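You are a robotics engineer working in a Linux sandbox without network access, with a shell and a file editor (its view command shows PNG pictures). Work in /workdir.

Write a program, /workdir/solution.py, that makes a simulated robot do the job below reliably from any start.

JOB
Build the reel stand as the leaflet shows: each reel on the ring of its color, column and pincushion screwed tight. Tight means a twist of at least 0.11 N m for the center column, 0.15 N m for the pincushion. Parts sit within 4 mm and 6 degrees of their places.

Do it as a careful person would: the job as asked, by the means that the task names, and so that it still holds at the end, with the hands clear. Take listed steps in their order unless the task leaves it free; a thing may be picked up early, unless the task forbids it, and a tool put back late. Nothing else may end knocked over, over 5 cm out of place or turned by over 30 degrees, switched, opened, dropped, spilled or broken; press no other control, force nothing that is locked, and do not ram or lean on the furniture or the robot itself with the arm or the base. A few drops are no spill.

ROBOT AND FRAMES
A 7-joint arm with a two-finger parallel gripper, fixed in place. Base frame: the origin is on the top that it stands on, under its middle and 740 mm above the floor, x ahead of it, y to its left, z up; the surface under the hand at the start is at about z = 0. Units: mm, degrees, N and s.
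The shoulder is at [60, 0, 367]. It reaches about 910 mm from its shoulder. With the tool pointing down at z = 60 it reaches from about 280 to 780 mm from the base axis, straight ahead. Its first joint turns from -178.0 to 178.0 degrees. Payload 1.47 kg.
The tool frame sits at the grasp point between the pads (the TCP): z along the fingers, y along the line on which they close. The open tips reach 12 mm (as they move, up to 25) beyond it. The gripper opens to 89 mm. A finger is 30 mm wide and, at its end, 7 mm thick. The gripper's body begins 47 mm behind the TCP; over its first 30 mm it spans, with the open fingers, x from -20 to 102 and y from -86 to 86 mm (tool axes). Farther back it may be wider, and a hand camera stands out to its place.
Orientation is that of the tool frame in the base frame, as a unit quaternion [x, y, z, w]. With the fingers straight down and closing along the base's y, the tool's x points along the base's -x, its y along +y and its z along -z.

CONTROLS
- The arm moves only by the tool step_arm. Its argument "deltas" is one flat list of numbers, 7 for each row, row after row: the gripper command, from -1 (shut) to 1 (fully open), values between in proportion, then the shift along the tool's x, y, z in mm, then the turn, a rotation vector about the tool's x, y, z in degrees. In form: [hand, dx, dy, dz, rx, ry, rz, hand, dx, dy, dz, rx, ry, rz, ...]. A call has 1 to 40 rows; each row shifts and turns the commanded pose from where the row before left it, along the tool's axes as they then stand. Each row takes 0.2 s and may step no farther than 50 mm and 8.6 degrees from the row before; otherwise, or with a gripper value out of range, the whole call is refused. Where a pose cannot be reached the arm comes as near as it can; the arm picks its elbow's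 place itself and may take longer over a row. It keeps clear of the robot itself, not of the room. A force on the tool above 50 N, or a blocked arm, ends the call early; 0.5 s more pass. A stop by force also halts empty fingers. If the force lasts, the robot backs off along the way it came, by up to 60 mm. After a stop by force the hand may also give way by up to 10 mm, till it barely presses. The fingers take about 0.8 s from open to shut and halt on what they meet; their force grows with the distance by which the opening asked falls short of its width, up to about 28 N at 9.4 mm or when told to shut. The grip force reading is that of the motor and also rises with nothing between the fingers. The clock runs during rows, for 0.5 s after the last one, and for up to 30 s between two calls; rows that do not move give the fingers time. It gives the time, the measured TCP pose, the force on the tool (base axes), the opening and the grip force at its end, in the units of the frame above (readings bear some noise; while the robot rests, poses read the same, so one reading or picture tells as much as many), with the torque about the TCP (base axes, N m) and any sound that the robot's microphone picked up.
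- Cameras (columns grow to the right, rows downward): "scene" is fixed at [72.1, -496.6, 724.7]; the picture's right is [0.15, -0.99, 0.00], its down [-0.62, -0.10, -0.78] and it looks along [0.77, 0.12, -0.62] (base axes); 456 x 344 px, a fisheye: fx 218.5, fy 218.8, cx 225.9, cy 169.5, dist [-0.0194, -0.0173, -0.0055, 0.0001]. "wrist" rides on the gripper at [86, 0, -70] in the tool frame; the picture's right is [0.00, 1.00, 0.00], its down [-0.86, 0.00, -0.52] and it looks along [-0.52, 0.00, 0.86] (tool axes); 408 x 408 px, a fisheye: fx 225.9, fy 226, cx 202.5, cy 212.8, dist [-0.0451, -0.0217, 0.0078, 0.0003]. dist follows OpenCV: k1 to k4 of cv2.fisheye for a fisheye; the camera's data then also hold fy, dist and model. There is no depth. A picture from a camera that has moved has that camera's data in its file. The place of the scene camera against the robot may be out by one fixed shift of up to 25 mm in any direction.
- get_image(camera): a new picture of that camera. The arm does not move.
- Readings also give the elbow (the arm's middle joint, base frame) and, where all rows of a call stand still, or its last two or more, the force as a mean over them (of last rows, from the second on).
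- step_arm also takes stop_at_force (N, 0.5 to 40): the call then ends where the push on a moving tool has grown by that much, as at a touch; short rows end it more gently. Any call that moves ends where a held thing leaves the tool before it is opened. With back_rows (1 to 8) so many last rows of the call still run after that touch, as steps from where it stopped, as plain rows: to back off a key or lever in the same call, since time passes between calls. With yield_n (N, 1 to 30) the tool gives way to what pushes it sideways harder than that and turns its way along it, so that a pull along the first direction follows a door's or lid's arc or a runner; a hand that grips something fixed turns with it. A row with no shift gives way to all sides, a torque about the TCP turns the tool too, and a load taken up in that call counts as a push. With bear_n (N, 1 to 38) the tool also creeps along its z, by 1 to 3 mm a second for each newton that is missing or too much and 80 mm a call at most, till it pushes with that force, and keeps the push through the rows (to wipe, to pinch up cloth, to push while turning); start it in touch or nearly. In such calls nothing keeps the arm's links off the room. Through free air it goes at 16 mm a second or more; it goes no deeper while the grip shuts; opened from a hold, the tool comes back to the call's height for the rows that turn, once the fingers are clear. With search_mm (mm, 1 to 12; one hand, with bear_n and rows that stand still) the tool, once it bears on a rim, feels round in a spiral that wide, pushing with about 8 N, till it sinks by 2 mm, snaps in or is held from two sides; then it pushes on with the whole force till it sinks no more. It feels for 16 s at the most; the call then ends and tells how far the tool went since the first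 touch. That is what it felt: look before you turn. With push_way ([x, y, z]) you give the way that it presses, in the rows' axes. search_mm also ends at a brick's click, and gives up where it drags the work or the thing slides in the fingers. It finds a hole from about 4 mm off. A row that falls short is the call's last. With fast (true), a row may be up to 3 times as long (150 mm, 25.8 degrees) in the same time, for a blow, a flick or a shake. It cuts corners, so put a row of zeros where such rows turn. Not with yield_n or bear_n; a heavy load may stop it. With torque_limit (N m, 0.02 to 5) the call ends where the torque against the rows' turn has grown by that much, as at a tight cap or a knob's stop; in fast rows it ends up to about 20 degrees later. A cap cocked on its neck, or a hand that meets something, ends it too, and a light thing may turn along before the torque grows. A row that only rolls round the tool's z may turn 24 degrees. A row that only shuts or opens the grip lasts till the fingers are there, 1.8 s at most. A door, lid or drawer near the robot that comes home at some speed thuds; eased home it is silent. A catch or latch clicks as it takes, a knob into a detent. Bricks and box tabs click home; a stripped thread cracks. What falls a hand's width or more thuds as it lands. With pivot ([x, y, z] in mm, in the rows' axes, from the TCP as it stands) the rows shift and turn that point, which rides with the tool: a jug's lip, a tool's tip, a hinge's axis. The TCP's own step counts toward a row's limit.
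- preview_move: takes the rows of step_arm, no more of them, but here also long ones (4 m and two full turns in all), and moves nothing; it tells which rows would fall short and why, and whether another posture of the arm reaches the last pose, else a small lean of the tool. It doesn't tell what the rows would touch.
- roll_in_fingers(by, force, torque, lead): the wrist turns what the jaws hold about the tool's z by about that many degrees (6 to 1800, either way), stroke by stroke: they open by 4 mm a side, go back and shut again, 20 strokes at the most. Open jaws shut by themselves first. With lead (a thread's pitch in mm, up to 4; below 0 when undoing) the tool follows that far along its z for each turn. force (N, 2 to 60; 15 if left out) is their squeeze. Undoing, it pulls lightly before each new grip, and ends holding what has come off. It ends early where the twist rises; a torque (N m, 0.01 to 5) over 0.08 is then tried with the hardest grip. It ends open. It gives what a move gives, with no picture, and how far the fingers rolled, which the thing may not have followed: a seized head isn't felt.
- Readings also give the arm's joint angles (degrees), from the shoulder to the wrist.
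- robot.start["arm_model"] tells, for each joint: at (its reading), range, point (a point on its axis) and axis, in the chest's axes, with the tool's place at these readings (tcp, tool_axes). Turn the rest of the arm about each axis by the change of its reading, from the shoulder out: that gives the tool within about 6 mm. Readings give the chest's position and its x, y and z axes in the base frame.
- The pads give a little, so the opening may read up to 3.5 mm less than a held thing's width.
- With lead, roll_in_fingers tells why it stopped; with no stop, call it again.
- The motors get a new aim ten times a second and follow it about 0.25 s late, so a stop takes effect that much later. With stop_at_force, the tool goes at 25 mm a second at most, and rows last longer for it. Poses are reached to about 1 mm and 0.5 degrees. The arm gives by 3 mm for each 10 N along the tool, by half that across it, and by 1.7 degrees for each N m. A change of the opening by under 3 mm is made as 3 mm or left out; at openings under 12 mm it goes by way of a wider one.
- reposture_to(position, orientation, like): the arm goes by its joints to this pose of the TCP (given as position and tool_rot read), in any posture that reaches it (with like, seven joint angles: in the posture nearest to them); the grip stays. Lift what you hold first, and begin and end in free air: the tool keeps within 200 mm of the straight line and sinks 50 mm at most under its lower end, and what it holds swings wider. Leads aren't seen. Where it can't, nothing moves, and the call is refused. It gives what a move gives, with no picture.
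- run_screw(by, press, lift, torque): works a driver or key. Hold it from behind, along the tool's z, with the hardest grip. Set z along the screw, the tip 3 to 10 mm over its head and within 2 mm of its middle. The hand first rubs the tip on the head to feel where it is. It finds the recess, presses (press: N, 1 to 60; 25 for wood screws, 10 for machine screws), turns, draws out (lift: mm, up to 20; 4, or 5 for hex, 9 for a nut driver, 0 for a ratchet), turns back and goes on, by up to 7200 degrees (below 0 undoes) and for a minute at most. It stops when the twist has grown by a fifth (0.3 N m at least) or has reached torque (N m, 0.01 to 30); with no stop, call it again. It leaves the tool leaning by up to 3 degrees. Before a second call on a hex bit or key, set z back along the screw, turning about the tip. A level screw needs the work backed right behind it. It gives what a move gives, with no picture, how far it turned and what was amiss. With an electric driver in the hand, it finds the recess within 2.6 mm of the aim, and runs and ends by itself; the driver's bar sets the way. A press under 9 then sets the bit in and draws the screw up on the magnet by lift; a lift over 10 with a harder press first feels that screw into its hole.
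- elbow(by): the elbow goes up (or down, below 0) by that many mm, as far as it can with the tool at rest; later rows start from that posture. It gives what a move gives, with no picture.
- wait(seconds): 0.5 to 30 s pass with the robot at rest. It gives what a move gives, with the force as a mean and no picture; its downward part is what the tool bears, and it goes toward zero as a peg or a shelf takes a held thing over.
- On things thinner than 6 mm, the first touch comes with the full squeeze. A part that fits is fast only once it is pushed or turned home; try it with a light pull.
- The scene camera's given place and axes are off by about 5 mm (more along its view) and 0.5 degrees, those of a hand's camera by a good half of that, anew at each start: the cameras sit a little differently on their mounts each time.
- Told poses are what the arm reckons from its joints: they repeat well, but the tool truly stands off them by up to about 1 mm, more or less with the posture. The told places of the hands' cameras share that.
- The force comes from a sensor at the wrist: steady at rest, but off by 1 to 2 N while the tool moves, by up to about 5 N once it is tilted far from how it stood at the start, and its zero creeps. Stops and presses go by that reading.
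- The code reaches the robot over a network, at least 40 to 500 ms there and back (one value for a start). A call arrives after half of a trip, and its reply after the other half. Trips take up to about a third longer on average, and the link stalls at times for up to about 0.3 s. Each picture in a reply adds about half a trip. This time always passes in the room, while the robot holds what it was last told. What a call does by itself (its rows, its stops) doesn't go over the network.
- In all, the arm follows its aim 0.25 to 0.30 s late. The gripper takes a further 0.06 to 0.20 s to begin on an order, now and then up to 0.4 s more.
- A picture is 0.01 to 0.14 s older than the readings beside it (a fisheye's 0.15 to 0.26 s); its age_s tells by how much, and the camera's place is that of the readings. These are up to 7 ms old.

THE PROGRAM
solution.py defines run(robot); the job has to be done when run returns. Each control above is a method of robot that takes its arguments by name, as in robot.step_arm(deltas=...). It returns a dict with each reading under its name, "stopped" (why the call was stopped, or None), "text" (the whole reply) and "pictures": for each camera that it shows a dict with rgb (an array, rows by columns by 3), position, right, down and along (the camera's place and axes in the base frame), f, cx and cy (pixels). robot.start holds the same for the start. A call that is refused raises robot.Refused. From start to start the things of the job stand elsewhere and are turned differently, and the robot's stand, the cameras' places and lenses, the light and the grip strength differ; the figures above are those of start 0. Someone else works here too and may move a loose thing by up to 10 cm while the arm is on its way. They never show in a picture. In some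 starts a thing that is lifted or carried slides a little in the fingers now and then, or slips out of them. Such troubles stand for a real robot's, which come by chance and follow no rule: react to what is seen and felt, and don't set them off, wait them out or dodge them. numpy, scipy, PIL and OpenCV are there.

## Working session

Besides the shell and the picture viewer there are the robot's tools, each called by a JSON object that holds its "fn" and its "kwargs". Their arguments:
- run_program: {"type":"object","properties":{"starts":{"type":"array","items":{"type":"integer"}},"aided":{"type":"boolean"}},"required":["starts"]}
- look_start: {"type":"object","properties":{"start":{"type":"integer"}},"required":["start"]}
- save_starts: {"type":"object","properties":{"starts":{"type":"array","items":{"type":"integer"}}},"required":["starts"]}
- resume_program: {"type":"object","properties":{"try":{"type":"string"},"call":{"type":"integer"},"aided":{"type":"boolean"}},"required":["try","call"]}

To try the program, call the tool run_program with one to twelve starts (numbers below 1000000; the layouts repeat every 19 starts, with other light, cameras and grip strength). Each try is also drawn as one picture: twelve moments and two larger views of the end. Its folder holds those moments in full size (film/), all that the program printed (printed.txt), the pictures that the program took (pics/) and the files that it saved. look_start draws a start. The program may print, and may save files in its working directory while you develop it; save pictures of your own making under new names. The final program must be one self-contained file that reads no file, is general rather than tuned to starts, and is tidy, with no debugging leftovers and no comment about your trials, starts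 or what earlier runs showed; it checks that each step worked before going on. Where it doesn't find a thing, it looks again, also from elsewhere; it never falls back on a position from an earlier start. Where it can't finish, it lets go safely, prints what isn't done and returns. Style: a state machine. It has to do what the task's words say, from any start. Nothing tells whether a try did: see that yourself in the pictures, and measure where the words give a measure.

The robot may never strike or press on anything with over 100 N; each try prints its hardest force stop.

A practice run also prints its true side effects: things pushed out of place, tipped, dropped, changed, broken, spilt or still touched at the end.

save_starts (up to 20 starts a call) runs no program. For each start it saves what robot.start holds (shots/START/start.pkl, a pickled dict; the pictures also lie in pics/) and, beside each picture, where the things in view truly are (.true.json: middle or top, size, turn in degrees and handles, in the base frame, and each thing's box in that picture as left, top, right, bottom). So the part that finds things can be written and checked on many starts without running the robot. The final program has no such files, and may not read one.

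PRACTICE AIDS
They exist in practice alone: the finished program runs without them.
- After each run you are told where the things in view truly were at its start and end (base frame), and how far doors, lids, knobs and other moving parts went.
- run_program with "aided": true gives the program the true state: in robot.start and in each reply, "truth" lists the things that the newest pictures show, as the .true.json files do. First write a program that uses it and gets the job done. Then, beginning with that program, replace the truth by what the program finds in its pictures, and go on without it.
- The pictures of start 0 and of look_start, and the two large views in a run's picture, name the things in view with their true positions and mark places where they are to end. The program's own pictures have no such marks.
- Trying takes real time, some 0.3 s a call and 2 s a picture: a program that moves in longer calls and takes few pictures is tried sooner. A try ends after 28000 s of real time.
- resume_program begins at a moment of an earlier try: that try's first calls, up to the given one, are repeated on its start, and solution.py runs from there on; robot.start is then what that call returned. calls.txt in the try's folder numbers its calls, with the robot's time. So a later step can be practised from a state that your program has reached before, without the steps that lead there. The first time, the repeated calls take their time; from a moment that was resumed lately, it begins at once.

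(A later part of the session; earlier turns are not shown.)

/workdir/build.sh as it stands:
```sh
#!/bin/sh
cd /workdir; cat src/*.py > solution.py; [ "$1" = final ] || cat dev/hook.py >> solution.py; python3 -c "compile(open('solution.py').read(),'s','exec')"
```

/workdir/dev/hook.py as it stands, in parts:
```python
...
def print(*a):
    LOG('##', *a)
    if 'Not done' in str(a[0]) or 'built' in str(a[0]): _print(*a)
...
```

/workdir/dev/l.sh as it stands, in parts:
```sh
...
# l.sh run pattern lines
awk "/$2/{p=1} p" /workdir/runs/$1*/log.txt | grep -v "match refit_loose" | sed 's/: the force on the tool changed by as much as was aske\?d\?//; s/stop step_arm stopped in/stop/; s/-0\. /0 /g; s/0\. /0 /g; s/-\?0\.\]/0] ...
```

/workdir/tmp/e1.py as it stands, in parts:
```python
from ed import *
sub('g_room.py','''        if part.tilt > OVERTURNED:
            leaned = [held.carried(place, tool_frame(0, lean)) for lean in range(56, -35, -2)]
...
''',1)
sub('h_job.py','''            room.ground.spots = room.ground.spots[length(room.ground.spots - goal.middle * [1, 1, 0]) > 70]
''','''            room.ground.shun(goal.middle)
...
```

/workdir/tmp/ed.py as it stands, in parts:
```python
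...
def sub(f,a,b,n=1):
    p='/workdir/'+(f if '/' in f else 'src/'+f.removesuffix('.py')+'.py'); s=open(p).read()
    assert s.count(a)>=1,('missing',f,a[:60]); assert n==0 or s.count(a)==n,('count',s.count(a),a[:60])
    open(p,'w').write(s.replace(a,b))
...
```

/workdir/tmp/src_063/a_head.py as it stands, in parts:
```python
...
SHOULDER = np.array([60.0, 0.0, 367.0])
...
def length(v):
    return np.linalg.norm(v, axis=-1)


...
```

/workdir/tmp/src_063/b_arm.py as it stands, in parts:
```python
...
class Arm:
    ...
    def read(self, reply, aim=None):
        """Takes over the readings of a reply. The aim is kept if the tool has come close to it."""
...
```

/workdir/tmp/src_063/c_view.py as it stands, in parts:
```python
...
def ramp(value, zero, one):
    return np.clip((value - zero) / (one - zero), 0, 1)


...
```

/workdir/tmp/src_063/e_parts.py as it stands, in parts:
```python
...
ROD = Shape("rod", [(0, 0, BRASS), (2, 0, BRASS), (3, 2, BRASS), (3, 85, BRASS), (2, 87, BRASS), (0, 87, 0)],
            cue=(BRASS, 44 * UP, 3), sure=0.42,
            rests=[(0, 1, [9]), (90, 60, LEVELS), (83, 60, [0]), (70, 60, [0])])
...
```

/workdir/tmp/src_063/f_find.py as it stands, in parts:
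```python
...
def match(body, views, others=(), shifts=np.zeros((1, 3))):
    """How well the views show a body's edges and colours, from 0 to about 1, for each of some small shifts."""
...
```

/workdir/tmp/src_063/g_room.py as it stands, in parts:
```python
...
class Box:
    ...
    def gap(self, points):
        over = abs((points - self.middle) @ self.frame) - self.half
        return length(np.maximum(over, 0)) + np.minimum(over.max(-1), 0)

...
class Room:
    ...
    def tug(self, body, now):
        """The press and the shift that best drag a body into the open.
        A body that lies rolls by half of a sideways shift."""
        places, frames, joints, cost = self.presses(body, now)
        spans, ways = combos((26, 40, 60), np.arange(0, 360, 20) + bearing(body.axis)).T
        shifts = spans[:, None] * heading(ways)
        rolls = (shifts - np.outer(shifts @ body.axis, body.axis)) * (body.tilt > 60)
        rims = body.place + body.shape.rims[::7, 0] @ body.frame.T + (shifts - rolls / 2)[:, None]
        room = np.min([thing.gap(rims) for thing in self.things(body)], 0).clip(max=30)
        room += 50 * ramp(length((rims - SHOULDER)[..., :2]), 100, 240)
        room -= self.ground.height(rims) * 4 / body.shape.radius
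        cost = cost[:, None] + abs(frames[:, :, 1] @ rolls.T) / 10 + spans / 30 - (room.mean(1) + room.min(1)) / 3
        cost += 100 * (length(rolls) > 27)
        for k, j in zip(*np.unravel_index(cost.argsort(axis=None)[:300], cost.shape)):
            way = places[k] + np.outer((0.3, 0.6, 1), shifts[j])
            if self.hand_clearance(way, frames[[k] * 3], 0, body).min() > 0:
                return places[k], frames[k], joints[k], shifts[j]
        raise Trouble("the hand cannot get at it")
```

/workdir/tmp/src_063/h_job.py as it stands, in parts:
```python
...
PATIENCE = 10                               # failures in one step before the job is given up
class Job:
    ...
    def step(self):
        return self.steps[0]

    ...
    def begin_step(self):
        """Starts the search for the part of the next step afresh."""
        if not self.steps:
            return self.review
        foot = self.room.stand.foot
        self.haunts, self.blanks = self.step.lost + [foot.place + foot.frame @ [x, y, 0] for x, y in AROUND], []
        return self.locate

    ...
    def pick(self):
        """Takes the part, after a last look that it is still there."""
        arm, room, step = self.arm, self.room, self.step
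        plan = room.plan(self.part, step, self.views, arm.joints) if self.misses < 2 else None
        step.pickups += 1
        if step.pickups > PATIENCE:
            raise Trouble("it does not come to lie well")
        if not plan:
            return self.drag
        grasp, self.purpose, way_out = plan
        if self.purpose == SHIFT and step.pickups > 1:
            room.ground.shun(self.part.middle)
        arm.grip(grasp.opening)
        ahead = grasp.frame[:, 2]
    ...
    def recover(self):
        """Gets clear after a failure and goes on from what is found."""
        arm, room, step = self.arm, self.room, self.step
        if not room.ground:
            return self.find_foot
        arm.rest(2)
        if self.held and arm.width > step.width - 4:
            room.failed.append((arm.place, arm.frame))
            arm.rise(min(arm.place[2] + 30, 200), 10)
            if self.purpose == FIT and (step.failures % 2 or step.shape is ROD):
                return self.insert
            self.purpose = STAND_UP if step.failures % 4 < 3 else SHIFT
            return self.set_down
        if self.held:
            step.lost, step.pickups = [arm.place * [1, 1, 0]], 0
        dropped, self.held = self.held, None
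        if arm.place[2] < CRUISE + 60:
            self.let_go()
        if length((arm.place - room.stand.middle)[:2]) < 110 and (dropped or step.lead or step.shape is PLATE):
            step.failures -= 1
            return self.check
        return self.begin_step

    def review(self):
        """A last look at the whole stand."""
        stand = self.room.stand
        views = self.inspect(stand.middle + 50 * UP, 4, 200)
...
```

```bash
cd /workdir; grep -v "match\|find\|^  stand\|inhand" runs/063_start188/log.txt | awk '/DROP rod for the blue/{p=1} p' | sed 's/: the force on the tool changed by as much as was ask//; s/stop step_arm stopped in/stop/' | cut -c1-150 | head -90
```

```text
## DROP rod for the blue reel [358.   1.] after 0 failures 28 calls
## rod for the blue reel: dropped on purpose
[164 235s] recover rod for the blue reel
[165 236s] check rod for the blue reel
## rod for the blue reel: not at its place
[173 245s] begin_step rod for the blue reel
[173 245s] locate rod for the blue reel
[173 245s] seek rod for the blue reel
[182 262s] locate rod for the blue reel
[192 279s] pick rod for the blue reel
  part [579.9 -25.    3.4] T[0.9 1.  0.4] tilt 90/90
   stop row 12 [581.9   4.8  31.9] [-0.6  0.5  0.8] [-0.08, -0.03, 0.01] 20.30
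  held [11.9  0.  39.9] 59.90 w 5.70 purpose 0 [ 21.  41. -12. 108. -32.  44. 130.]
[204 302s] insert rod for the blue reel
   stop row 22 [361.4  13.1 101.5] [0.1 0.7 0.3] [-0.07, 0.0, 0.02] 5.70
## GAUGE [ 1.2 -0.   0.7]
   stop row 6e [370.   12.4 107.1] [0.2 0.7 0.5] [-0.04, 0.01, -0.01] 6.00
  lower: mouth [0. 0.] above 22.09
   stop row 5e [370.   12.2 107.3] [0.2 0.7 0.4] [-0.06, 0.01, 0.01] 6.00
  lower: mouth [0. 0.] above 22.13
   stop row 22 [360.2  10.3 101.6] [0.  0.5 0.3] [-0.09, 0.0, 0.03] 6.00
## GAUGE [ 0.3 -0.   0.2]
## SLID [ 1 -1 -2] left 2
## SLID [ 1 -1 -2] left 3
   stop row 6e [370.9  13.6 107.5] [0.3 0.8 0.5] [-0.06, 0.01, 0.0] 6.00
  lower: mouth [0.7 1.3] above 21.93
## SLID [ 1 -1 -1] left 2
## SLID [ 1 -1 -2] left 3
## SLID [ 1 -1 -2] left 2
   stop row 6e [369.1  11.4 107.2] [0.1 0.8 0.5] [-0.05, -0.01, 0.01] 6.00
  lower: mouth [-0.7 -1.3] above 21.71
## SLID [ 1 -2 -2] left 3
   stop row 23 [360.9  10.1 101.4] [0.1 0.7 0.5] [-0.04, -0.01, 0.01] 6.00
## GAUGE [-0.2  0.  -0.1]
## SLID [ 1 -2 -2] left 2
   stop row 5e [370.8  11.1 107.2] [ 0.1  0.7 -0.1] [-0.06, -0.02, 0.03] 5.70
  lower: mouth [ 1.3 -0.7] above 22.00
## SLID [ 2  1 -2] left 3
## SLID [ 2  1 -2] left 3
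   stop row 6e [369.1  13.7 107.3] [0.3 0.8 0.4] [-0.07, 0.02, -0.02] 6.00
  lower: mouth [-1.3  0.7] above 22.09
## SLID [ 2 -1 -2] left 2
   stop row 23 [359.7  10.7 101.7] [0.4 0.7 0.4] [-0.06, 0.0, -0.01] 6.00
## GAUGE [ 0.2 -0.   0.1]
## SLID [ 2  0 -2] left 3
## SLID [ 2  0 -2] left 3
   stop row 5e [371.5  14.4 106.9] [ 0.1  0.5 -0.6] [-0.08, 0.01, 0.01] 5.70
  lower: mouth [1.4 2.6] above 21.76
## SLID [ 2  0 -2] left 3
## SLID [ 2  1 -3] left 3
## SLID [ 2  0 -3] left 3
   stop row 5e [368.3   9.7 107.1] [0.1 0.8 0.3] [-0.07, -0.02, 0.03] 5.70
  lower: mouth [-1.4 -2.6] above 21.93
## SLID [ 2 -1 -2] left 3
   stop row 23 [359.8  10.3 101.2] [0.2 0.8 0.8] [-0.04, -0.01, 0.02] 6.00
## GAUGE [-0.1 -0.  -0.1]
## SLID [ 1 -1 -2] left 3
## SLID [ 2 -1 -2] left 3
   stop row 8e [372.9  13.3 101.5] [0.1 0.5 0.7] [-0.04, -0.01, 0.0] 6.00
  lower: mouth [2.4 0.7] above 16.28
## SLID [ 2 -1 -3] left 4
## SLID [ 2 -1 -3] left 4
## SLID [ 2 -1 -2] left 3
   stop row 6e [367.5  11.8 107.2] [0.  0.6 0.4] [-0.05, -0.02, 0.03] 6.00
  lower: mouth [-2.4 -0.7] above 22.19
## SLID [ 2 -1 -2] left 3
   stop row 23 [359.9  10.3 101.1] [0.3 0.8 0.4] [-0.07, 0.03, -0.01] 6.00
## GAUGE [0. 0. 0.]
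## SLID [ 2 -1 -3] left 3
## SLID [ 1 -1 -3] left 3
   stop row 8e [369.6  14.5 101.4] [-0.2  0.3  0.4] [-0.08, 0.01, 0.0] 6.00
  lower: mouth [-0.7  2.4] above 16.17
## SLID [ 1 -1 -3] left 3
## SLID [ 2  0 -3] left 4
## SLID [ 1  0 -3] left 3
   stop row 8e [370.4   9.9 100.9] [-0.2  0.8  0.7] [-0.05, 0.0, 0.01] 6.00
  lower: mouth [ 0.7 -2.4] above 16.06
## SLID [ 2  0 -3] left 4
## rod for the blue reel: it does not go on
[363 489s] recover rod for the blue reel
[365 491s] insert rod for the blue reel
   stop row 22 [346.7  13.4 100.9] [-0.2  0.6  0.4] [-0.07, -0.02, 0.0] 6.00
## GAUGE [-0.2  0.  -0.1]
## SLID [ 2  0 -3] left 4
## SLID [ 1  0 -3] left 4
   stop row 8e [357.1  14.5 100.9] [-0.1  0.4  0.6] [-0.07, -0.03, 0.01] 6.00
  lower: mouth [0. 0.] above 16.13
## SLID [ 3 -1 -3] left 4
## SLID [ 2  0 -3] left 4
   stop row 8e [357.4  15.8 100.8] [-0.1  0.8  1. ] [-0.03, -0.02, 0.0] 6.00
```

```bash
cd /workdir; grep -v "match\|^  stand\|inhand" runs/063_start188/log.txt | awk '/DROP rod for the green/{p=1} p' | cut -c1-150 | head -14; grep -v "match\|^  stand\|inhand" runs/063_start195/log.txt | grep -A7 "DROP rod" | cut -c1-150; python3 - <<'E'
import re
t=open('/workdir/runs/063_start191/log.txt').read().split('DROP thimble')[1]
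print('\n'.join(l[:140] for l in t.split('\n') if re.match(r'##|  part|  held|   stop|  letgo',l))[:4500])
E
```

```text
## DROP rod for the green reel [583.  18.] after 0 failures 27 calls
## rod for the green reel: dropped on purpose
[83 123s] recover rod for the green reel
[84 124s] begin_step rod for the green reel
[84 124s] locate rod for the green reel
   find rod [(0.73, [598, 112, 52], 0)]
[95 138s] pick rod for the green reel
  part [597.9 111.6  51.7] T[ 0.9  0.6 -0.3] tilt 0/0
  held [ 0.1  0.  28.1] 0.10 w 6.00 purpose 0 [ 11.  32.   0. 110.  -0.  37. -64.]
[107 157s] insert rod for the green reel
   stop step_arm stopped in row 24: the force on the tool changed by as much as was ask [432.4 -35.4  97.1] [0.2 0.4 0.3] [-0.08, -0.01, 0.0] 6.00
## GAUGE [-0.   0.  -0.7]
   stop step_arm stopped in row 16: the force on the tool changed by as much as was ask [425.9 -29.   81. ] [0.  0.5 0.3] [-0.1, -0.01, -0.01] 6.00
  lower: mouth [0. 0.] above 0.10
## DROP rod for the green reel [638.  68.] after 0 failures 27 calls
## rod for the green reel: dropped on purpose
[79 127s] recover rod for the green reel
[80 128s] begin_step rod for the green reel
[80 128s] locate rod for the green reel
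   find rod [(0.74, [524, 57, 51], 0)]
[91 142s] pick rod for the green reel
  part [524.2  56.7  51.5] T[ 1.2  0.7 -0.5] tilt 0/0
--
## DROP rod for the blue reel [376. -13.] after 0 failures 29 calls
## rod for the blue reel: dropped on purpose
[161 252s] recover rod for the blue reel
[162 253s] check rod for the blue reel
## rod for the blue reel: not at its place
   find rod [(0.76, [346, -20, 29], 90), (0.25, [351, -148, 52], 5), (0.22, [377, -12, 53], 4)]
[170 262s] begin_step rod for the blue reel
[170 262s] locate rod for the blue reel
## thimble: dropped on purpose
  part [ 380.7 -237.1    8.5] T[-0.3 -0.1 -1.5] tilt 97/110
## DRAG
## thimble: the hand cannot get at it
  letgo  [-40.   9.  -2. 146.  19.  26.  80.]
  part [ 380.1 -236.6    9. ] T[-0.9  0.4 -1. ] tilt 97/110
## DRAG
## thimble: the hand cannot get at it
  letgo  [-38.   4.  -1. 154.  19.  17. 123.]
  part [ 380.  -236.2    8.5] T[-1.   0.8 -1.5] tilt 97/110
## DRAG
## thimble: the hand cannot get at it
  letgo  [-41.   6.  -1. 150.  20.  21. 100.]
  part [ 380.5 -236.3    8.5] T[-0.5  0.7 -1.5] tilt 97/110
## DRAG
## thimble: the hand cannot get at it
  letgo  [-41.   6.  -1. 150.  20.  21. 100.]
  part [ 380.  -236.8    9. ] T[-1.   0.2 -1. ] tilt 97/110
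## DRAG
## thimble: the hand cannot get at it
  letgo  [-38.   6.  -3. 150.  21.  21. 100.]
  part [ 380.2 -236.6    9. ] T[-0.8  0.4 -1. ] tilt 97/110
## DRAG
## thimble: the hand cannot get at it
  letgo  [-40.   6.  -1. 150.  20.  21. 100.]
  part [ 380.3 -236.9    9.5] T[-0.7  0.1 -0.5] tilt 97/110
   stop step_arm stopped in row 12: the force on the tool changed by as much as was ask [ 378.8 -235.6   34.1] [ 0.2  0.3 -0.8] [-0.04, 0.01
  held [-13.2   0.   22.5] 60.00 w 19.20 purpose 2 [-18.  36.  -7. 161.  15. -51.  14.]
   stop reposture_to the held thing left the tool; the commanded pose is now the measured o [537.5   1.7 151.3] [ 0.5 -0.1 -0.7] [0.02, 0.0,
## thimble: the arm was stopped (the held thing left the tool; the commanded pose is now the measured one)
  letgo  [  7.  18.  -3. 153.  10. -28.   5.]
## thimble: not at its place
  part [ 698.2 -160.7    9.5] T[ 0.2 -0.7  0.5] tilt 97/96
## DRAG
   stop step_arm stopped in row 20: the force on the tool changed by as much as was ask [ 697.7 -157.3   46.4] [ 1.  -0.3  0.4] [-0.03, 0.1,
  part [ 705.4 -155.5    9.5] T[ 0.4 -0.5  0.5] tilt 97/96
## DRAG
   stop step_arm stopped in row 20: the force on the tool changed by as much as was ask [ 705.2 -151.6   46.6] [ 0.3 -0.5  0.3] [0.01, 0.03,
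  part [ 705.1 -152.6    9.5] T[ 0.1 -0.6  0.5] tilt 97/98
## DRAG
   stop step_arm stopped in row 19: the force on the tool changed by as much as was ask [ 704.7 -147.9   46.8] [ 0.7 -0.2  0.5] [-0.03, 0.06
  part [ 711.1 -150.6    9. ] T[ 0.1 -1.6 -0. ] tilt 97/96
## DRAG
   stop step_arm stopped in row 20: the force on the tool changed by as much as was ask [ 711.1 -147.3   45.9] [ 0.5 -0.2  0. ] [-0.01, 0.03
  part [ 719.7 -142.2   10.5] T[ 0.7 -0.2  1.5] tilt 97/98
## DRAG
   stop step_arm stopped in row 20: the force on the tool changed by as much as was ask [ 719.2 -138.5   46.8] [ 0.9 -0.3  0.5] [-0.05, 0.08
  part [ 725.9 -141.     9.5] T[-0.1 -1.   0.5] tilt 97/98
## DRAG
   stop step_arm stopped in row 20: the force on the tool changed by as much as was ask [ 725.4 -136.3   46.4] [-0.1 -0.2  0.7] [-0.05, 0.02
  part [ 715.4 -150.    11.5] T[ 0.4 -1.   0.5] tilt 180/180
  held [-3.9  0.  23.3] 135.20 w 20.00 purpose 2 [ 10.  66. -15.  68. -38.  56. 118.]
   stop step_arm stopped in row 20: the force on the tool changed by as much as was ask [480.8 279.2  29.5] [0.6 0.2 0.4] [-0.02, 0.09, 0.0]
  letgo [476.3 276.2  14.5] [32. 61.  2. 74. -2. 79.  1.]
  part [472.2 270.2   9.5] T[ 0.2 -0.8  0.5] tilt 97/98
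  held [-4.8  0.  26.8] 45.00 w 16.40 purpose 0 [ 27.  52.   4. 146.  -2. -70.  -5.]
   stop step_arm stopped in row 15: the force on the tool changed by as much as was ask [406.1 133.5  53.2] [0.2 0.3 0. ] [-0.06, -0.01, -0.
  letgo [420.5 116.2  26.6] [ 46.  29.  -6. 140. -76.  44. -17.]
## thimble: in place, 0.7 mm and 0.1 degrees off
## The reel stand is built.
```

```bash
cd /workdir/tmp; python3 - <<'E'
from ed import *
sub('g_room.py','''        room += 50 * ramp(length((rims - SHOULDER)[..., :2]), 100, 240)
''','''        room += 50 * ramp(length((rims - SHOULDER)[..., :2]), 100, 240)
        room += 50 * ramp(np.min([wall.gap(rims) for wall in self.walls], 0), 0, 140)
''',1)
sub('h_job.py','''        if step.pickups > PATIENCE:''','''        if step.pickups > 2 * PATIENCE:''',1)
sub('h_job.py','''            step.failures -= 1
            return self.check
        return self.begin_step
''','''            step.failures -= 1
            return self.check
        if dropped and step.shape is ROD:   # there may be other rods at hand, but this one may lie in their way
            self.begin_step()
            return self.seek
        return self.begin_step
''',1)
E
cd ..; grep -v "match\|^  stand\|inhand" runs/063_start188/log.txt | grep -A6 "DROP rod for the blue" | cut -c1-150; sed -n 1,140p src/f_find.py
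```

```text
## DROP rod for the blue reel [358.   1.] after 0 failures 28 calls
## rod for the blue reel: dropped on purpose
[164 235s] recover rod for the blue reel
[165 236s] check rod for the blue reel
## rod for the blue reel: not at its place
   find rod [(0.24, [442, -67, 51], 4), (0.04, [397, 0, 54], 5), (0.02, [356, -60, 52], 1)]
[173 245s] begin_step rod for the blue reel
# ---------------------------------------------------------------- finding things

SLIDING = [4, 4, 0.01, 0.003, 0.003, 4]     # slack of a thing that stands flat
FACETS = facets(THIMBLE)
HALO = np.array([cell for cell in combos(range(-7, 8), range(-7, 8), [0]) if length(cell) < 6.4])    # cells of 3 mm


def agreement(views, tone, points, caution=0.5):
    """The share of the views that show this tone at these points, as if some more views had not shown it."""
    total, seen = 0, caution
    for view in views:
        pixels = view.pixels(points)
        total, seen = total + sample(view.tones[tone], pixels), seen + sample(view.usable, pixels)
    return total / seen


def floor_plan(centre, reach, step):
    """A square grid of points on the table."""
    span = np.arange(-reach, reach + 1, step)
    return combos(centre[0] + span, centre[1] + span, [0]).reshape(len(span), len(span), 3)


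def edge_match(body, views, others=(), shifts=np.zeros((1, 3))):
    """How well the edges in the views follow a body's outline, up to 1, for each of some small shifts."""
    total, count = np.zeros(len(shifts)), 12
    for view in views:
        points, tangents = body.outline(view, others)
        pixels, normals = view.trace(points, tangents)
        doubled = np.stack([normals[:, 0] ** 2 - normals[:, 1] ** 2, 2 * normals.prod(1)], 1)
        grain = sample(view.grain, pixels + np.tensordot(shifts, view.pixel_rates(points), (1, 1)))
        total, count = total + (grain * doubled).sum((1, 2)), count + len(pixels)
    return total / count


def match(body, views, others=(), shifts=np.zeros((1, 3))):
    """How well the views show a body's edges and colours, from 0 to about 1, for each of some small shifts."""
    tones = {}
    for view in views:
        points, expected = body.surface(view, others)
        pixels = view.pixels(points) + np.tensordot(shifts, view.pixel_rates(points), (1, 1))
        for tone in set(expected):
            tones.setdefault(tone, []).append(sample(view.tones[tone], pixels[:, expected == tone]))
    shares = {tone: np.hstack(found).mean(1) for tone, found in tones.items()}
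    colour = (shares.get(body.shape.cue[0], 0) + np.mean(list(shares.values()) or [0], 0)) / 2
    return 0.75 * edge_match(body, views, others, shifts) + 0.45 * colour


def sheen_match(thimble, views, others, shifts):
    """The thimble is a mirror. Where it mirrors the table it hardly shows, but its other faces are grey and its
    mouth is dark. This tells how well those cover the grey that the views show around it, from 0 to about 1."""
    points, normals, areas = FACETS
    mouth, points, normals = points[:, 2] == 0, thimble.place + points @ thimble.frame.T, normals @ thimble.frame.T
    common, total = 0, 40
    for view in views:
        sights, moves = unit(view.eye - points), (shifts @ view.pixel_rates(thimble.middle))[:, None]
        facing = np.maximum((sights * normals).sum(1), 0)
        shown = areas * facing * np.maximum(ramp(2 * facing * normals[:, 2] - sights[:, 2], -0.1, 0.2), mouth)
        keep = shown > 0
        keep[keep] = thimble.in_sight(view, points[keep], others)
        grey, dark = (sample(view.tones[tone], view.pixels(points[keep]) + moves) for tone in (STEEL, HOLLOW))
        around = view.pixels(thimble.middle + 3 * HALO @ tipped(unit(view.eye - thimble.middle)).T)
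        common += (grey + mouth[keep] * (dark - 0.3) / 2) @ shown[keep]
        unseen = 1 - sample(view.usable, around + moves)
        total += shown[keep].sum() + 9 * (sample(view.tones[STEEL], around + moves) + 0.3 * unseen).sum(1)
    return 2 * common / total


def loose_match(body, views, others=(), shifts=np.zeros((1, 3))):
    """The match of a part that lies loose."""
    if body.shape is THIMBLE:
        return 0.75 * sheen_match(body, views, others, shifts) + 0.6 * edge_match(body, views, others, shifts)
    return match(body, views, others, shifts)


def best_views(views, point, count):
    """The nearest views that show a point."""
    return sorted((v for v in views if v.shows(point)), key=lambda v: length(v.eye - point))[:count]


def shown_twice(views, point):
    return len(best_views(views, point, 2)) > 1


def on_bare_top(views, points):
    """How well the views agree that these points lie on the table or on a board."""
    return np.minimum(1, agreement(views, TABLE, points) + agreement(views, BROWN, points))


def amid_three(peaks, radius):
    """How well each cell of a grid lies in the middle of three peaks that are evenly spaced on a circle."""
    peaks = cv2.dilate(peaks, np.ones((2, 2)))
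    best = np.full_like(peaks, -1)
    for first in range(0, 120, 5):
        shifts = (-radius * heading(first + np.array([0, 120, 240]))[:, :2]).round().astype(int)
        best = np.maximum(best, np.min([np.roll(peaks, shift, (0, 1)) for shift in shifts], 0))
    return blur(best, 0.8)


def seeds(shape, views, centre, reach, others):
    """Places where the views agree on the shape's cue, the best first."""
    tone, spot, size = shape.cue
    step = 3 if size < 6 else 6
    plan = floor_plan(centre, reach, step)
    ground = 0.2 + blur(on_bare_top(views, plan + 4 * UP), (shape.radius + 15) / step) ** 2
    levels = {round((level + heading(tilt) @ [spot[2], 0.8 * shape.radius, 0]) / 8) * 8
              for tilt, _, supports in shape.rests for level in supports}
    found = []
    for level in levels:
        share = agreement(views, tone, plan + level * UP, 3 if shape is THIMBLE else 0.5)
        near, far = blur(share, size / step * 0.7), blur(share, size / step * 3)
        peaks = near - 1.4 * far if shape is THIMBLE else (near - far) * ground     # much else in the room is grey
        if shape is PLATE:
            peaks = amid_three(peaks, 41 / step)
        for i, j in np.argwhere((peaks == cv2.dilate(peaks, np.ones((5, 5)))) & (peaks > 0.02)):
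            found.append((peaks[i, j], plan[i, j] + level * UP))
    places = []
    for _, place in sorted(found, key=lambda f: -f[0])[:300]:
        if all(length((place - p)[:2]) > 10 for p in places) and all(body.gap(place) > 2 for body in others):
            places.append(place)
    return places


def settle(body, views, others=()):
    """Fits a body that is roughly placed. One that stands upright keeps its height."""
    if body.shape is THIMBLE:
        for step in (2, 1, 0.5):
            shifts = step * combos(range(-2, 3), range(-2, 3), range(-2, 3) if body.tilt > 0.5 else [0])
            turned = [body.moved(0, 5 * step * k * UP) for k in (range(-2, 3) if 1 < body.tilt < 179 else [0])]
            scores = np.array([loose_match(b, views, others, shifts) for b in turned]) - 0.001 * length(shifts)
            k, j = np.unravel_index(scores.argmax(), scores.shape)
            body = turned[k].moved(shifts[j])
        return body
    if body.shape is PLATE:
        turned = [body.moved(0, spin * body.axis) for spin in range(0, 120, 6)]
        body = max(turned, key=lambda b: match(b, views, others)[0])
    for _ in range(2):
        body = fit(body, views, SLIDING if body.tilt < 0.5 and body.shape is not ROD else [4, 4, 2, 4, 4, 4], others)
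    return body
```

```bash
cd /workdir; awk 'length>120{print FILENAME":"FNR": "$0}' src/*.py; ./build.sh; rm -rf tmp/src_064; cp -r src tmp/src_064
```

```text
(no output)
```

{"fn": "run_program", "kwargs": {"starts": [198,199,200,201,202,203,204,205,206,207,208,209], "aided": true}}

```text
start 198: the program ran to its end; ended at 1425 s after 837 calls; force stops 0; side effects: none; picture: runs/064_start198/film.png
truly, at the start (base frame, mm): brass rod middle [654.0, -333.0, 52.0], turned 2.0 degrees; cotton reel middle [704.0, -184.0, 23.0], turned 28.0 degrees; brass rod middle [604.0, -335.0, 52.0], turned 2.0 degrees; cotton reel middle [552.0, -197.0, 23.0], turned 149.0 degrees; brass rod middle [554.0, -337.0, 52.0], turned 2.0 degrees; cotton reel middle [732.0, -305.0, 17.0], turned 103.0 degrees; top plate middle [95.0, -306.0, 26.0], turned -178.0 degrees; center column middle [194.0, -341.0, 21.0], turned -98.0 degrees; pincushion middle [208.0, -257.0, 31.0], turned 2.0 degrees; stand foot middle [380.0, -280.0, 21.0], turned 180.0 degrees
truly, at the end (base frame, mm): cotton reel middle [414.0, -258.0, 49.0], turned -32.0 degrees; brass rod middle [380.0, -320.0, 54.0], turned 46.0 degrees; cotton reel middle [343.0, -259.0, 49.0], turned 92.0 degrees; top plate middle [380.0, -279.0, 95.0], turned 178.0 degrees; thimble middle [379.0, -214.0, 37.0], turned 73.0 degrees; center column middle [379.0, -279.0, 71.0], turned -179.0 degrees; pincushion middle [379.0, -279.0, 127.0], turned -28.0 degrees; stand foot middle [379.0, -279.0, 21.0], turned 180.0 degrees; top parts board middle [140.0, -305.0, 9.0], turned -178.0 degrees; reel board middle [603.0, -295.0, 16.0], turned -178.0 degrees; stand leaflet middle [139.0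, -517.0, 133.0], turned 180.0 degrees
The reel stand is built.

start 199: the program ran to its end; ended at 1360 s after 775 calls; force stops 0; side effects: none; picture: runs/064_start199/film.png
truly, at the start (base frame, mm): brass rod middle [610.0, -330.0, 52.0], turned 0.0 degrees; cotton reel middle [581.0, -247.0, 31.0], turned 173.0 degrees; brass rod middle [560.0, -330.0, 52.0], turned 0.0 degrees; cotton reel middle [512.0, -174.0, 17.0], turned 4.0 degrees; brass rod middle [510.0, -330.0, 52.0], turned 0.0 degrees; cotton reel middle [646.0, -287.0, 31.0], turned 20.0 degrees; center column middle [173.0, -398.0, 19.0], turned -131.0 degrees; pincushion middle [160.0, -255.0, 31.0], turned 0.0 degrees; stand foot middle [330.0, -280.0, 21.0], turned 180.0 degrees; reel board middle [560.0, -290.0, 16.0], turned -180.0 degrees
truly, at the end (base frame, mm): cotton reel middle [367.0, -259.0, 49.0], turned -84.0 degrees; brass rod middle [366.0, -259.0, 54.0], turned 169.0 degrees; cotton reel middle [295.0, -259.0, 49.0], turned -51.0 degrees; top plate middle [331.0, -280.0, 95.0], turned -60.0 degrees; thimble middle [331.0, -213.0, 37.0], turned -114.0 degrees; center column middle [330.0, -279.0, 71.0], turned -93.0 degrees; pincushion middle [330.0, -279.0, 127.0], turned -139.0 degrees; stand foot middle [330.0, -279.0, 21.0], turned 180.0 degrees; reel board middle [560.0, -290.0, 16.0], turned 180.0 degrees; top parts board middle [90.0, -300.0, 9.0], turned -180.0 degrees; small neck band middle [647.0, -450.0, 2.0], its own corners [[568.0, -415.0, 1.0], [567.0, -481.0, 1.0], [568.0, -484.0, 2.0], [568.0, -418.0, 3.0]], 56% lying open
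The reel stand is built.

start 200: the program ran to its end; ended at 1794 s after 1070 calls; force stops 0; side effects: none; picture: runs/064_start200/film.png
truly, at the start (base frame, mm): brass rod middle [660.0, -330.0, 52.0], turned 0.0 degrees; cotton reel middle [747.0, -308.0, 23.0], turned 13.0 degrees; brass rod middle [610.0, -330.0, 52.0], turned 0.0 degrees; cotton reel middle [491.0, -398.0, 17.0], turned 101.0 degrees; brass rod middle [560.0, -330.0, 52.0], turned 0.0 degrees; cotton reel middle [627.0, -263.0, 31.0], turned 111.0 degrees; top plate middle [97.0, -284.0, 26.0], turned 177.0 degrees; thimble middle [151.0, -215.0, 19.0], turned -3.0 degrees; center column middle [250.0, -405.0, 13.0], turned -44.0 degrees; pincushion middle [214.0, -245.0, 31.0], turned -3.0 degrees; stand foot middle [380.0, -280.0, 21.0], turned 180.0 degrees; reel board middle [610.0, -290.0, 16.0], turned -180.0 degrees
truly, at the end (base frame, mm): cotton reel middle [381.0, -321.0, 49.0], turned 7.0 degrees; cotton reel middle [343.0, -260.0, 49.0], turned 130.0 degrees; top plate middle [380.0, -280.0, 95.0], turned 180.0 degrees; thimble middle [380.0, -215.0, 37.0], turned 112.0 degrees; pincushion middle [380.0, -280.0, 127.0], turned 7.0 degrees; stand foot middle [380.0, -280.0, 21.0], turned 180.0 degrees; top parts board middle [142.0, -286.0, 9.0], turned 177.0 degrees; reel board middle [610.0, -290.0, 16.0], turned 180.0 degrees; stand leaflet middle [140.0, -555.0, 133.0], turned -179.0 degrees
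The reel stand is built.

start 201: the program ran to its end; ended at 1437 s after 922 calls; force stops 0; side effects: none; picture: runs/064_start201/film.png
truly, at the start (base frame, mm): brass rod middle [594.0, 198.0, 52.0], turned 45.0 degrees; cotton reel middle [511.0, 185.0, 31.0], turned 62.0 degrees; brass rod middle [559.0, 162.0, 52.0], turned 45.0 degrees; cotton reel middle [681.0, 168.0, 19.0], turned -108.0 degrees; brass rod middle [523.0, 127.0, 52.0], turned 45.0 degrees; cotton reel middle [469.0, 266.0, 26.0], turned 178.0 degrees; top plate middle [180.0, -173.0, 26.0], turned -127.0 degrees; thimble middle [153.0, -89.0, 19.0], turned 53.0 degrees; center column middle [215.0, -265.0, 21.0], turned 172.0 degrees; pincushion middle [214.0, -54.0, 31.0], turned 53.0 degrees; stand foot middle [361.0, 35.0, 21.0], turned -135.0 degrees; stand leaflet middle [364.0, -331.0, 133.0], turned -137.0 degrees; reel board middle [530.0, 191.0, 16.0], turned -135.0 degrees; top parts board middle [207.0, -137.0, 9.0], turned -127.0 degrees; small neck band middle [706.0, 139.0, 2.0], its own corners [[625.0, 108.0, 1.0], [671.0, 60.0, 1.0], [674.0, 59.0, 2.0], [626.0, 106.0, 3.0]], 55% lying open
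truly, at the end (base frame, mm): cotton reel middle [391.0, 7.0, 49.0], turned 171.0 degrees; brass rod middle [392.0, 7.0, 54.0], turned 90.0 degrees; cotton reel middle [322.0, 24.0, 49.0], turned 81.0 degrees; top plate middle [361.0, 35.0, 95.0], turned -135.0 degrees; center column middle [361.0, 36.0, 71.0], turned -52.0 degrees; pincushion middle [361.0, 36.0, 127.0], turned 82.0 degrees; stand foot middle [361.0, 36.0, 21.0], turned -135.0 degrees; top parts board middle [208.0, -137.0, 9.0], turned -127.0 degrees; reel board middle [530.0, 191.0, 16.0], turned -135.0 degrees; stand leaflet middle [364.0, -331.0, 133.0], turned -137.0 degrees; small neck band middle [706.0, 139.0, 2.0], its own corners [[625.0, 108.0, 1.0], [671.0, 60.0, 1.0], [674.0, 60.0, 2.0], [626.0, 106.0, 3.0]], 55% lying open
The reel stand is built.

start 202: the program ran to its end; ended at 1318 s after 826 calls; force stops 0; side effects: none; picture: runs/064_start202/film.png
truly, at the start (base frame, mm): brass rod middle [560.0, -330.0, 52.0], turned 0.0 degrees; cotton reel middle [511.0, -172.0, 23.0], turned 178.0 degrees; brass rod middle [510.0, -330.0, 52.0], turned 0.0 degrees; cotton reel middle [436.0, -186.0, 17.0], turned -171.0 degrees; brass rod middle [460.0, -330.0, 52.0], turned 0.0 degrees; cotton reel middle [504.0, -276.0, 31.0], turned -132.0 degrees; top plate middle [-1.0, -308.0, 26.0], turned 179.0 degrees; thimble middle [50.0, -237.0, 19.0], turned -1.0 degrees; center column middle [249.0, -407.0, 13.0], turned -89.0 degrees; pincushion middle [115.0, -265.0, 31.0], turned -1.0 degrees; reel board middle [510.0, -290.0, 16.0], turned -180.0 degrees; stand foot middle [280.0, -280.0, 21.0], turned 180.0 degrees; small neck band middle [597.0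, -450.0, 2.0], its own corners [[518.0, -415.0, 1.0], [517.0, -481.0, 1.0], [518.0, -484.0, 2.0], [518.0, -418.0, 3.0]], 56% lying open; grey cardigan middle [809.0, -245.0, 28.0], its own corners (two of the hem, then the upper outer ends) [[883.0, -253.0, 3.0], [730.0, -315.0, 3.0], [754.0, -244.0, 5.0], [811.0, -188.0, 2.0]], the middle of its top edge [836.0, -303.0, 2.0], 16% lying open
truly, at the end (base frame, mm): cotton reel middle [315.0, -258.0, 49.0], turned -53.0 degrees; brass rod middle [314.0, -258.0, 54.0], turned 164.0 degrees; cotton reel middle [281.0, -321.0, 49.0], turned 64.0 degrees; cotton reel middle [244.0, -260.0, 49.0], turned 138.0 degrees; top plate middle [280.0, -279.0, 95.0], turned -179.0 degrees; thimble middle [281.0, -213.0, 37.0], turned -113.0 degrees; center column middle [280.0, -280.0, 71.0], turned 165.0 degrees; pincushion middle [280.0, -280.0, 127.0], turned -23.0 degrees; stand foot middle [280.0, -280.0, 21.0], turned 180.0 degrees; reel board middle [510.0, -290.0, 16.0], turned 180.0 degrees; top parts board middle [44.0, -308.0, 9.0], turned 179.0 degrees; small neck band middle [597.0, -450.0, 2.0], its own corners [[518.0, -415.0, 1.0], [517.0, -481.0, 1.0], [518.0, -484.0, 2.0], [518.0, -418.0, 3.0]], 56% lying open
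The reel stand is built.

start 203: the program ran to its end; ended at 1366 s after 787 calls; force stops 0; side effects: none; picture: runs/064_start203/film.png
truly, at the start (base frame, mm): cotton reel middle [651.0, -189.0, 23.0], turned 113.0 degrees; cotton reel middle [486.0, -224.0, 17.0], turned 90.0 degrees; brass rod middle [560.0, -330.0, 52.0], turned 0.0 degrees; cotton reel middle [725.0, -255.0, 23.0], turned 148.0 degrees; top plate middle [101.0, -282.0, 26.0], turned -172.0 degrees; thimble middle [140.0, -203.0, 19.0], turned 8.0 degrees; center column middle [209.0, -357.0, 21.0], turned 176.0 degrees; pincushion middle [208.0, -221.0, 31.0], turned 8.0 degrees; stand leaflet middle [122.0, -523.0, 133.0], turned -177.0 degrees; top parts board middle [145.0, -275.0, 9.0], turned -172.0 degrees; stand foot middle [380.0, -280.0, 21.0], turned -180.0 degrees; orange shorts middle [-145.0, -225.0, 42.0], its own corners (two of the hem, then the upper outer ends) [[-117.0, -177.0, 1.0], [-201.0, -211.0, 1.0], [-169.0, -263.0, 4.0], [-120.0, -262.0, 1.0]], the middle of its top edge [-125.0, -299.0, 2.0], 19% lying open
truly, at the end (base frame, mm): cotton reel middle [415.0, -257.0, 49.0], turned -108.0 degrees; brass rod middle [381.0, -320.0, 54.0], turned 49.0 degrees; cotton reel middle [344.0, -260.0, 49.0], turned 88.0 degrees; top plate middle [380.0, -278.0, 95.0], turned -180.0 degrees; thimble middle [380.0, -213.0, 37.0], turned 117.0 degrees; pincushion middle [380.0, -279.0, 127.0], turned 20.0 degrees; stand foot middle [380.0, -279.0, 21.0], turned 180.0 degrees; top parts board middle [145.0, -275.0, 9.0], turned -172.0 degrees; reel board middle [610.0, -290.0, 16.0], turned 180.0 degrees; stand leaflet middle [122.0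, -523.0, 133.0], turned -177.0 degrees
The reel stand is built.

start 204: the program ran to its end; ended at 1551 s after 1014 calls; force stops 0; side effects: none; picture: runs/064_start204/film.png
truly, at the start (base frame, mm): brass rod middle [280.0, 510.0, 52.0], turned 90.0 degrees; cotton reel middle [174.0, 466.0, 31.0], turned -152.0 degrees; brass rod middle [280.0, 460.0, 52.0], turned 90.0 degrees; cotton reel middle [241.0, 390.0, 31.0], turned -136.0 degrees; brass rod middle [280.0, 410.0, 52.0], turned 90.0 degrees; cotton reel middle [215.0, 584.0, 17.0], turned -173.0 degrees; top plate middle [250.0, -55.0, 26.0], turned -90.0 degrees; thimble middle [178.0, -5.0, 19.0], turned 90.0 degrees; center column middle [373.0, -11.0, 13.0], turned 144.0 degrees; pincushion middle [357.0, 86.0, 28.0], turned 11.0 degrees; stand foot middle [230.0, 230.0, 21.0], turned -90.0 degrees; stand leaflet middle [505.0, -8.0, 133.0], turned -94.0 degrees; reel board middle [240.0, 460.0, 16.0], turned -90.0 degrees; top parts board middle [250.0, -10.0, 9.0], turned -90.0 degrees
truly, at the end (base frame, mm): brass rod middle [209.0, 194.0, 54.0], turned 31.0 degrees; cotton reel middle [209.0, 265.0, 49.0], turned -22.0 degrees; cotton reel middle [272.0, 229.0, 49.0], turned -152.0 degrees; cotton reel middle [210.0, 194.0, 49.0], turned -79.0 degrees; top plate middle [230.0, 230.0, 95.0], turned 30.0 degrees; thimble middle [165.0, 228.0, 37.0], turned 11.0 degrees; center column middle [230.0, 230.0, 71.0], turned 146.0 degrees; pincushion middle [230.0, 230.0, 127.0], turned -174.0 degrees; stand foot middle [230.0, 230.0, 21.0], turned -90.0 degrees; top parts board middle [250.0, -10.0, 9.0], turned -90.0 degrees; stand leaflet middle [505.0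, -8.0, 133.0], turned -94.0 degrees; reel board middle [240.0, 460.0, 16.0], turned -90.0 degrees
The reel stand is built.

start 205: the program ran to its end; ended at 1630 s after 922 calls; force stops 0; side effects: none; picture: runs/064_start205/film.png
truly, at the start (base frame, mm): brass rod middle [330.0, 560.0, 52.0], turned 90.0 degrees; cotton reel middle [182.0, 650.0, 23.0], turned 127.0 degrees; brass rod middle [330.0, 510.0, 52.0], turned 90.0 degrees; cotton reel middle [345.0, 380.0, 17.0], turned 18.0 degrees; brass rod middle [330.0, 460.0, 52.0], turned 90.0 degrees; cotton reel middle [196.0, 491.0, 27.0], turned 125.0 degrees; top plate middle [288.0, -4.0, 26.0], turned -93.0 degrees; thimble middle [219.0, 50.0, 19.0], turned 87.0 degrees; center column middle [307.0, 180.0, 15.0], turned -68.0 degrees; pincushion middle [250.0, 113.0, 31.0], turned 87.0 degrees
truly, at the end (base frame, mm): cotton reel middle [258.0, 315.0, 49.0], turned 67.0 degrees; brass rod middle [258.0, 315.0, 54.0], turned -105.0 degrees; cotton reel middle [321.0, 281.0, 49.0], turned 143.0 degrees; brass rod middle [321.0, 281.0, 54.0], turned 134.0 degrees; top plate middle [279.0, 280.0, 95.0], turned 30.0 degrees; thimble middle [215.0, 279.0, 37.0], turned -133.0 degrees; center column middle [280.0, 280.0, 71.0], turned 128.0 degrees; pincushion middle [280.0, 280.0, 127.0], turned 91.0 degrees; stand foot middle [280.0, 280.0, 21.0], turned -90.0 degrees; reel board middle [290.0, 510.0, 16.0], turned -90.0 degrees; top parts board middle [291.0, 41.0, 9.0], turned -93.0 degrees; stand leaflet middle [539.0, 42.0, 133.0], turned -83.0 degrees; small neck band middle [450.0, 598.0, 2.0], its own corners [[415.0, 518.0, 1.0], [481.0, 518.0, 1.0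], [484.0, 519.0, 2.0], [417.0, 518.0, 3.0]], 56% lying open
The reel stand is built.

start 206: the program ran to its end; ended at 1655 s after 980 calls; force stops 0; side effects: none; picture: runs/064_start206/film.png
truly, at the start (base frame, mm): brass rod middle [330.0, 560.0, 52.0], turned 90.0 degrees; cotton reel middle [232.0, 499.0, 31.0], turned 123.0 degrees; brass rod middle [330.0, 510.0, 52.0], turned 90.0 degrees; cotton reel middle [210.0, 386.0, 17.0], turned 172.0 degrees; brass rod middle [330.0, 460.0, 52.0], turned 90.0 degrees; cotton reel middle [257.0, 640.0, 23.0], turned 167.0 degrees; top plate middle [293.0, -3.0, 26.0], turned -88.0 degrees; thimble middle [219.0, 45.0, 19.0], turned 92.0 degrees; center column middle [377.0, -7.0, 21.0], turned -148.0 degrees; pincushion middle [245.0, 111.0, 31.0], turned 92.0 degrees; stand leaflet middle [567.0, 49.0, 133.0], turned -91.0 degrees; top parts board middle [292.0, 42.0, 9.0], turned -88.0 degrees; stand foot middle [280.0, 280.0, 21.0], turned -90.0 degrees
truly, at the end (base frame, mm): brass rod middle [259.0, 244.0, 54.0], turned 29.0 degrees; cotton reel middle [259.0, 315.0, 49.0], turned -94.0 degrees; cotton reel middle [321.0, 281.0, 49.0], turned -168.0 degrees; cotton reel middle [260.0, 244.0, 49.0], turned 73.0 degrees; top plate middle [279.0, 280.0, 95.0], turned 28.0 degrees; thimble middle [215.0, 280.0, 37.0], turned -154.0 degrees; pincushion middle [280.0, 280.0, 127.0], turned 115.0 degrees; stand foot middle [280.0, 280.0, 21.0], turned -90.0 degrees; reel board middle [290.0, 510.0, 16.0], turned -90.0 degrees; top parts board middle [292.0, 42.0, 9.0], turned -88.0 degrees; stand leaflet middle [567.0, 49.0, 133.0], turned -91.0 degrees; small neck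 band middle [450.0, 598.0, 2.0], its own corners [[415.0, 518.0, 1.0], [481.0, 518.0, 1.0], [484.0, 519.0, 2.0], [417.0, 518.0, 3.0]], 56% lying open
The reel stand is built.

start 207: the program ran to its end; ended at 1415 s after 857 calls; force stops 0; side effects: none; picture: runs/064_start207/film.png
truly, at the start (base frame, mm): brass rod middle [637.0, 141.0, 52.0], turned 36.0 degrees; cotton reel middle [541.0, 191.0, 31.0], turned 71.0 degrees; brass rod middle [597.0, 111.0, 52.0], turned 36.0 degrees; cotton reel middle [691.0, 173.0, 27.0], turned 65.0 degrees; brass rod middle [557.0, 82.0, 52.0], turned 36.0 degrees; cotton reel middle [530.0, 266.0, 23.0], turned 151.0 degrees; top plate middle [196.0, -206.0, 26.0], turned -145.0 degrees; thimble middle [196.0, -119.0, 19.0], turned 35.0 degrees; center column middle [294.0, -239.0, 21.0], turned 30.0 degrees; pincushion middle [264.0, -103.0, 31.0], turned 35.0 degrees; stand foot middle [396.0, 0.0, 21.0], turned -135.0 degrees; stand leaflet middle [397.0, -378.0, 133.0], turned -132.0 degrees; top parts board middle [233.0, -180.0, 9.0], turned -145.0 degrees; reel board middle [573.0, 143.0, 16.0], turned -144.0 degrees
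truly, at the end (base frame, mm): brass rod middle [356.0, -12.0, 54.0], turned -22.0 degrees; cotton reel middle [405.0, 39.0, 49.0], turned -142.0 degrees; cotton reel middle [356.0, -12.0, 49.0], turned 60.0 degrees; top plate middle [396.0, -1.0, 95.0], turned -138.0 degrees; thimble middle [349.0, 45.0, 37.0], turned 164.0 degrees; pincushion middle [396.0, -1.0, 127.0], turned 66.0 degrees; stand foot middle [396.0, -1.0, 21.0], turned -135.0 degrees; reel board middle [573.0, 143.0, 16.0], turned -144.0 degrees; top parts board middle [233.0, -180.0, 9.0], turned -145.0 degrees; stand leaflet middle [397.0, -378.0, 133.0], turned -132.0 degrees; small neck band middle [741.0, 104.0, 2.0], its own corners [[660.0, 73.0, 1.0], [706.0, 25.0, 1.0], [709.0, 24.0, 2.0], [661.0, 70.0, 3.0]], 56% lying open
The reel stand is built.

start 208: the program ran to its end; ended at 1317 s after 725 calls; force stops 0; side effects: none; picture: runs/064_start208/film.png
truly, at the start (base frame, mm): brass rod middle [678.0, -332.0, 52.0], turned 6.0 degrees; cotton reel middle [621.0, -226.0, 31.0], turned -75.0 degrees; brass rod middle [629.0, -337.0, 52.0], turned 6.0 degrees; cotton reel middle [511.0, -336.0, 23.0], turned -88.0 degrees; brass rod middle [579.0, -342.0, 52.0], turned 6.0 degrees; cotton reel middle [708.0, -278.0, 31.0], turned -140.0 degrees; top plate middle [94.0, -315.0, 26.0], turned -176.0 degrees; thimble middle [139.0, -240.0, 19.0], turned 4.0 degrees; center column middle [183.0, -367.0, 21.0], turned 4.0 degrees; pincushion middle [206.0, -263.0, 31.0], turned 4.0 degrees; stand leaflet middle [113.0, -554.0, 133.0], turned -177.0 degrees; top parts board middle [139.0, -312.0, 9.0], turned -176.0 degrees; stand foot middle [380.0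, -280.0, 21.0], turned 180.0 degrees; orange shorts middle [-145.0, -225.0, 42.0], its own corners (two of the hem, then the upper outer ends) [[-117.0, -177.0, 1.0], [-201.0, -211.0, 1.0], [-169.0, -263.0, 4.0], [-120.0, -262.0, 1.0]], the middle of its top edge [-125.0, -299.0, 2.0], 19% lying open
truly, at the end (base frame, mm): cotton reel middle [415.0, -258.0, 49.0], turned 55.0 degrees; cotton reel middle [343.0, -260.0, 49.0], turned -80.0 degrees; top plate middle [379.0, -280.0, 95.0], turned 179.0 degrees; thimble middle [381.0, -215.0, 37.0], turned 124.0 degrees; center column middle [380.0, -280.0, 71.0], turned 101.0 degrees; pincushion middle [380.0, -280.0, 127.0], turned -24.0 degrees; stand foot middle [380.0, -280.0, 21.0], turned 180.0 degrees; top parts board middle [139.0, -312.0, 9.0], turned -176.0 degrees; reel board middle [625.0, -297.0, 16.0], turned -174.0 degrees; stand leaflet middle [113.0, -554.0, 133.0], turned -177.0 degrees
The reel stand is built.

start 209: the program ran to its end; ended at 1392 s after 749 calls; force stops 0; side effects: none; picture: runs/064_start209/film.png
truly, at the start (base frame, mm): brass rod middle [332.0, -134.0, 52.0], turned 91.0 degrees; cotton reel middle [260.0, -130.0, 31.0], turned 16.0 degrees; brass rod middle [333.0, -184.0, 52.0], turned 91.0 degrees; cotton reel middle [267.0, -272.0, 31.0], turned -14.0 degrees; brass rod middle [334.0, -234.0, 52.0], turned 91.0 degrees; cotton reel middle [166.0, -140.0, 23.0], turned 74.0 degrees; top plate middle [288.0, -709.0, 26.0], turned -95.0 degrees; thimble middle [220.0, -653.0, 19.0], turned 85.0 degrees; center column middle [406.0, -541.0, 13.0], turned 12.0 degrees; pincushion middle [253.0, -590.0, 31.0], turned 85.0 degrees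; reel board middle [293.0, -185.0, 16.0], turned -89.0 degrees; stand foot middle [280.0, -420.0, 21.0], turned -90.0 degrees; small neck band middle [450.0, -102.0, 2.0], its own corners [[415.0, -182.0, 1.0], [482.0, -182.0, 1.0], [484.0, -181.0, 2.0], [418.0, -182.0, 3.0]], 56% lying open; stand leaflet middle [521.0, -604.0, 133.0], turned -92.0 degrees
truly, at the end (base frame, mm): cotton reel middle [259.0, -385.0, 49.0], turned -27.0 degrees; brass rod middle [259.0, -385.0, 54.0], turned 15.0 degrees; cotton reel middle [321.0, -419.0, 49.0], turned 108.0 degrees; brass rod middle [321.0, -419.0, 54.0], turned -136.0 degrees; cotton reel middle [261.0, -456.0, 49.0], turned 2.0 degrees; top plate middle [281.0, -420.0, 95.0], turned -90.0 degrees; center column middle [280.0, -420.0, 71.0], turned -10.0 degrees; pincushion middle [280.0, -420.0, 127.0], turned 93.0 degrees; stand foot middle [280.0, -420.0, 21.0], turned -90.0 degrees; reel board middle [293.0, -185.0, 16.0], turned -89.0 degrees; stand leaflet middle [522.0, -604.0, 133.0], turned -93.0 degrees; top parts board middle [292.0, -664.0, 9.0], turned -95.0 degrees; small neck band middle [450.0, -102.0, 2.0], its own corners [[415.0, -182.0, 1.0], [482.0, -182.0, 1.0], [484.0, -181.0, 2.0], [418.0, -182.0, 3.0]], 56% lying open
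The reel stand is built.
```

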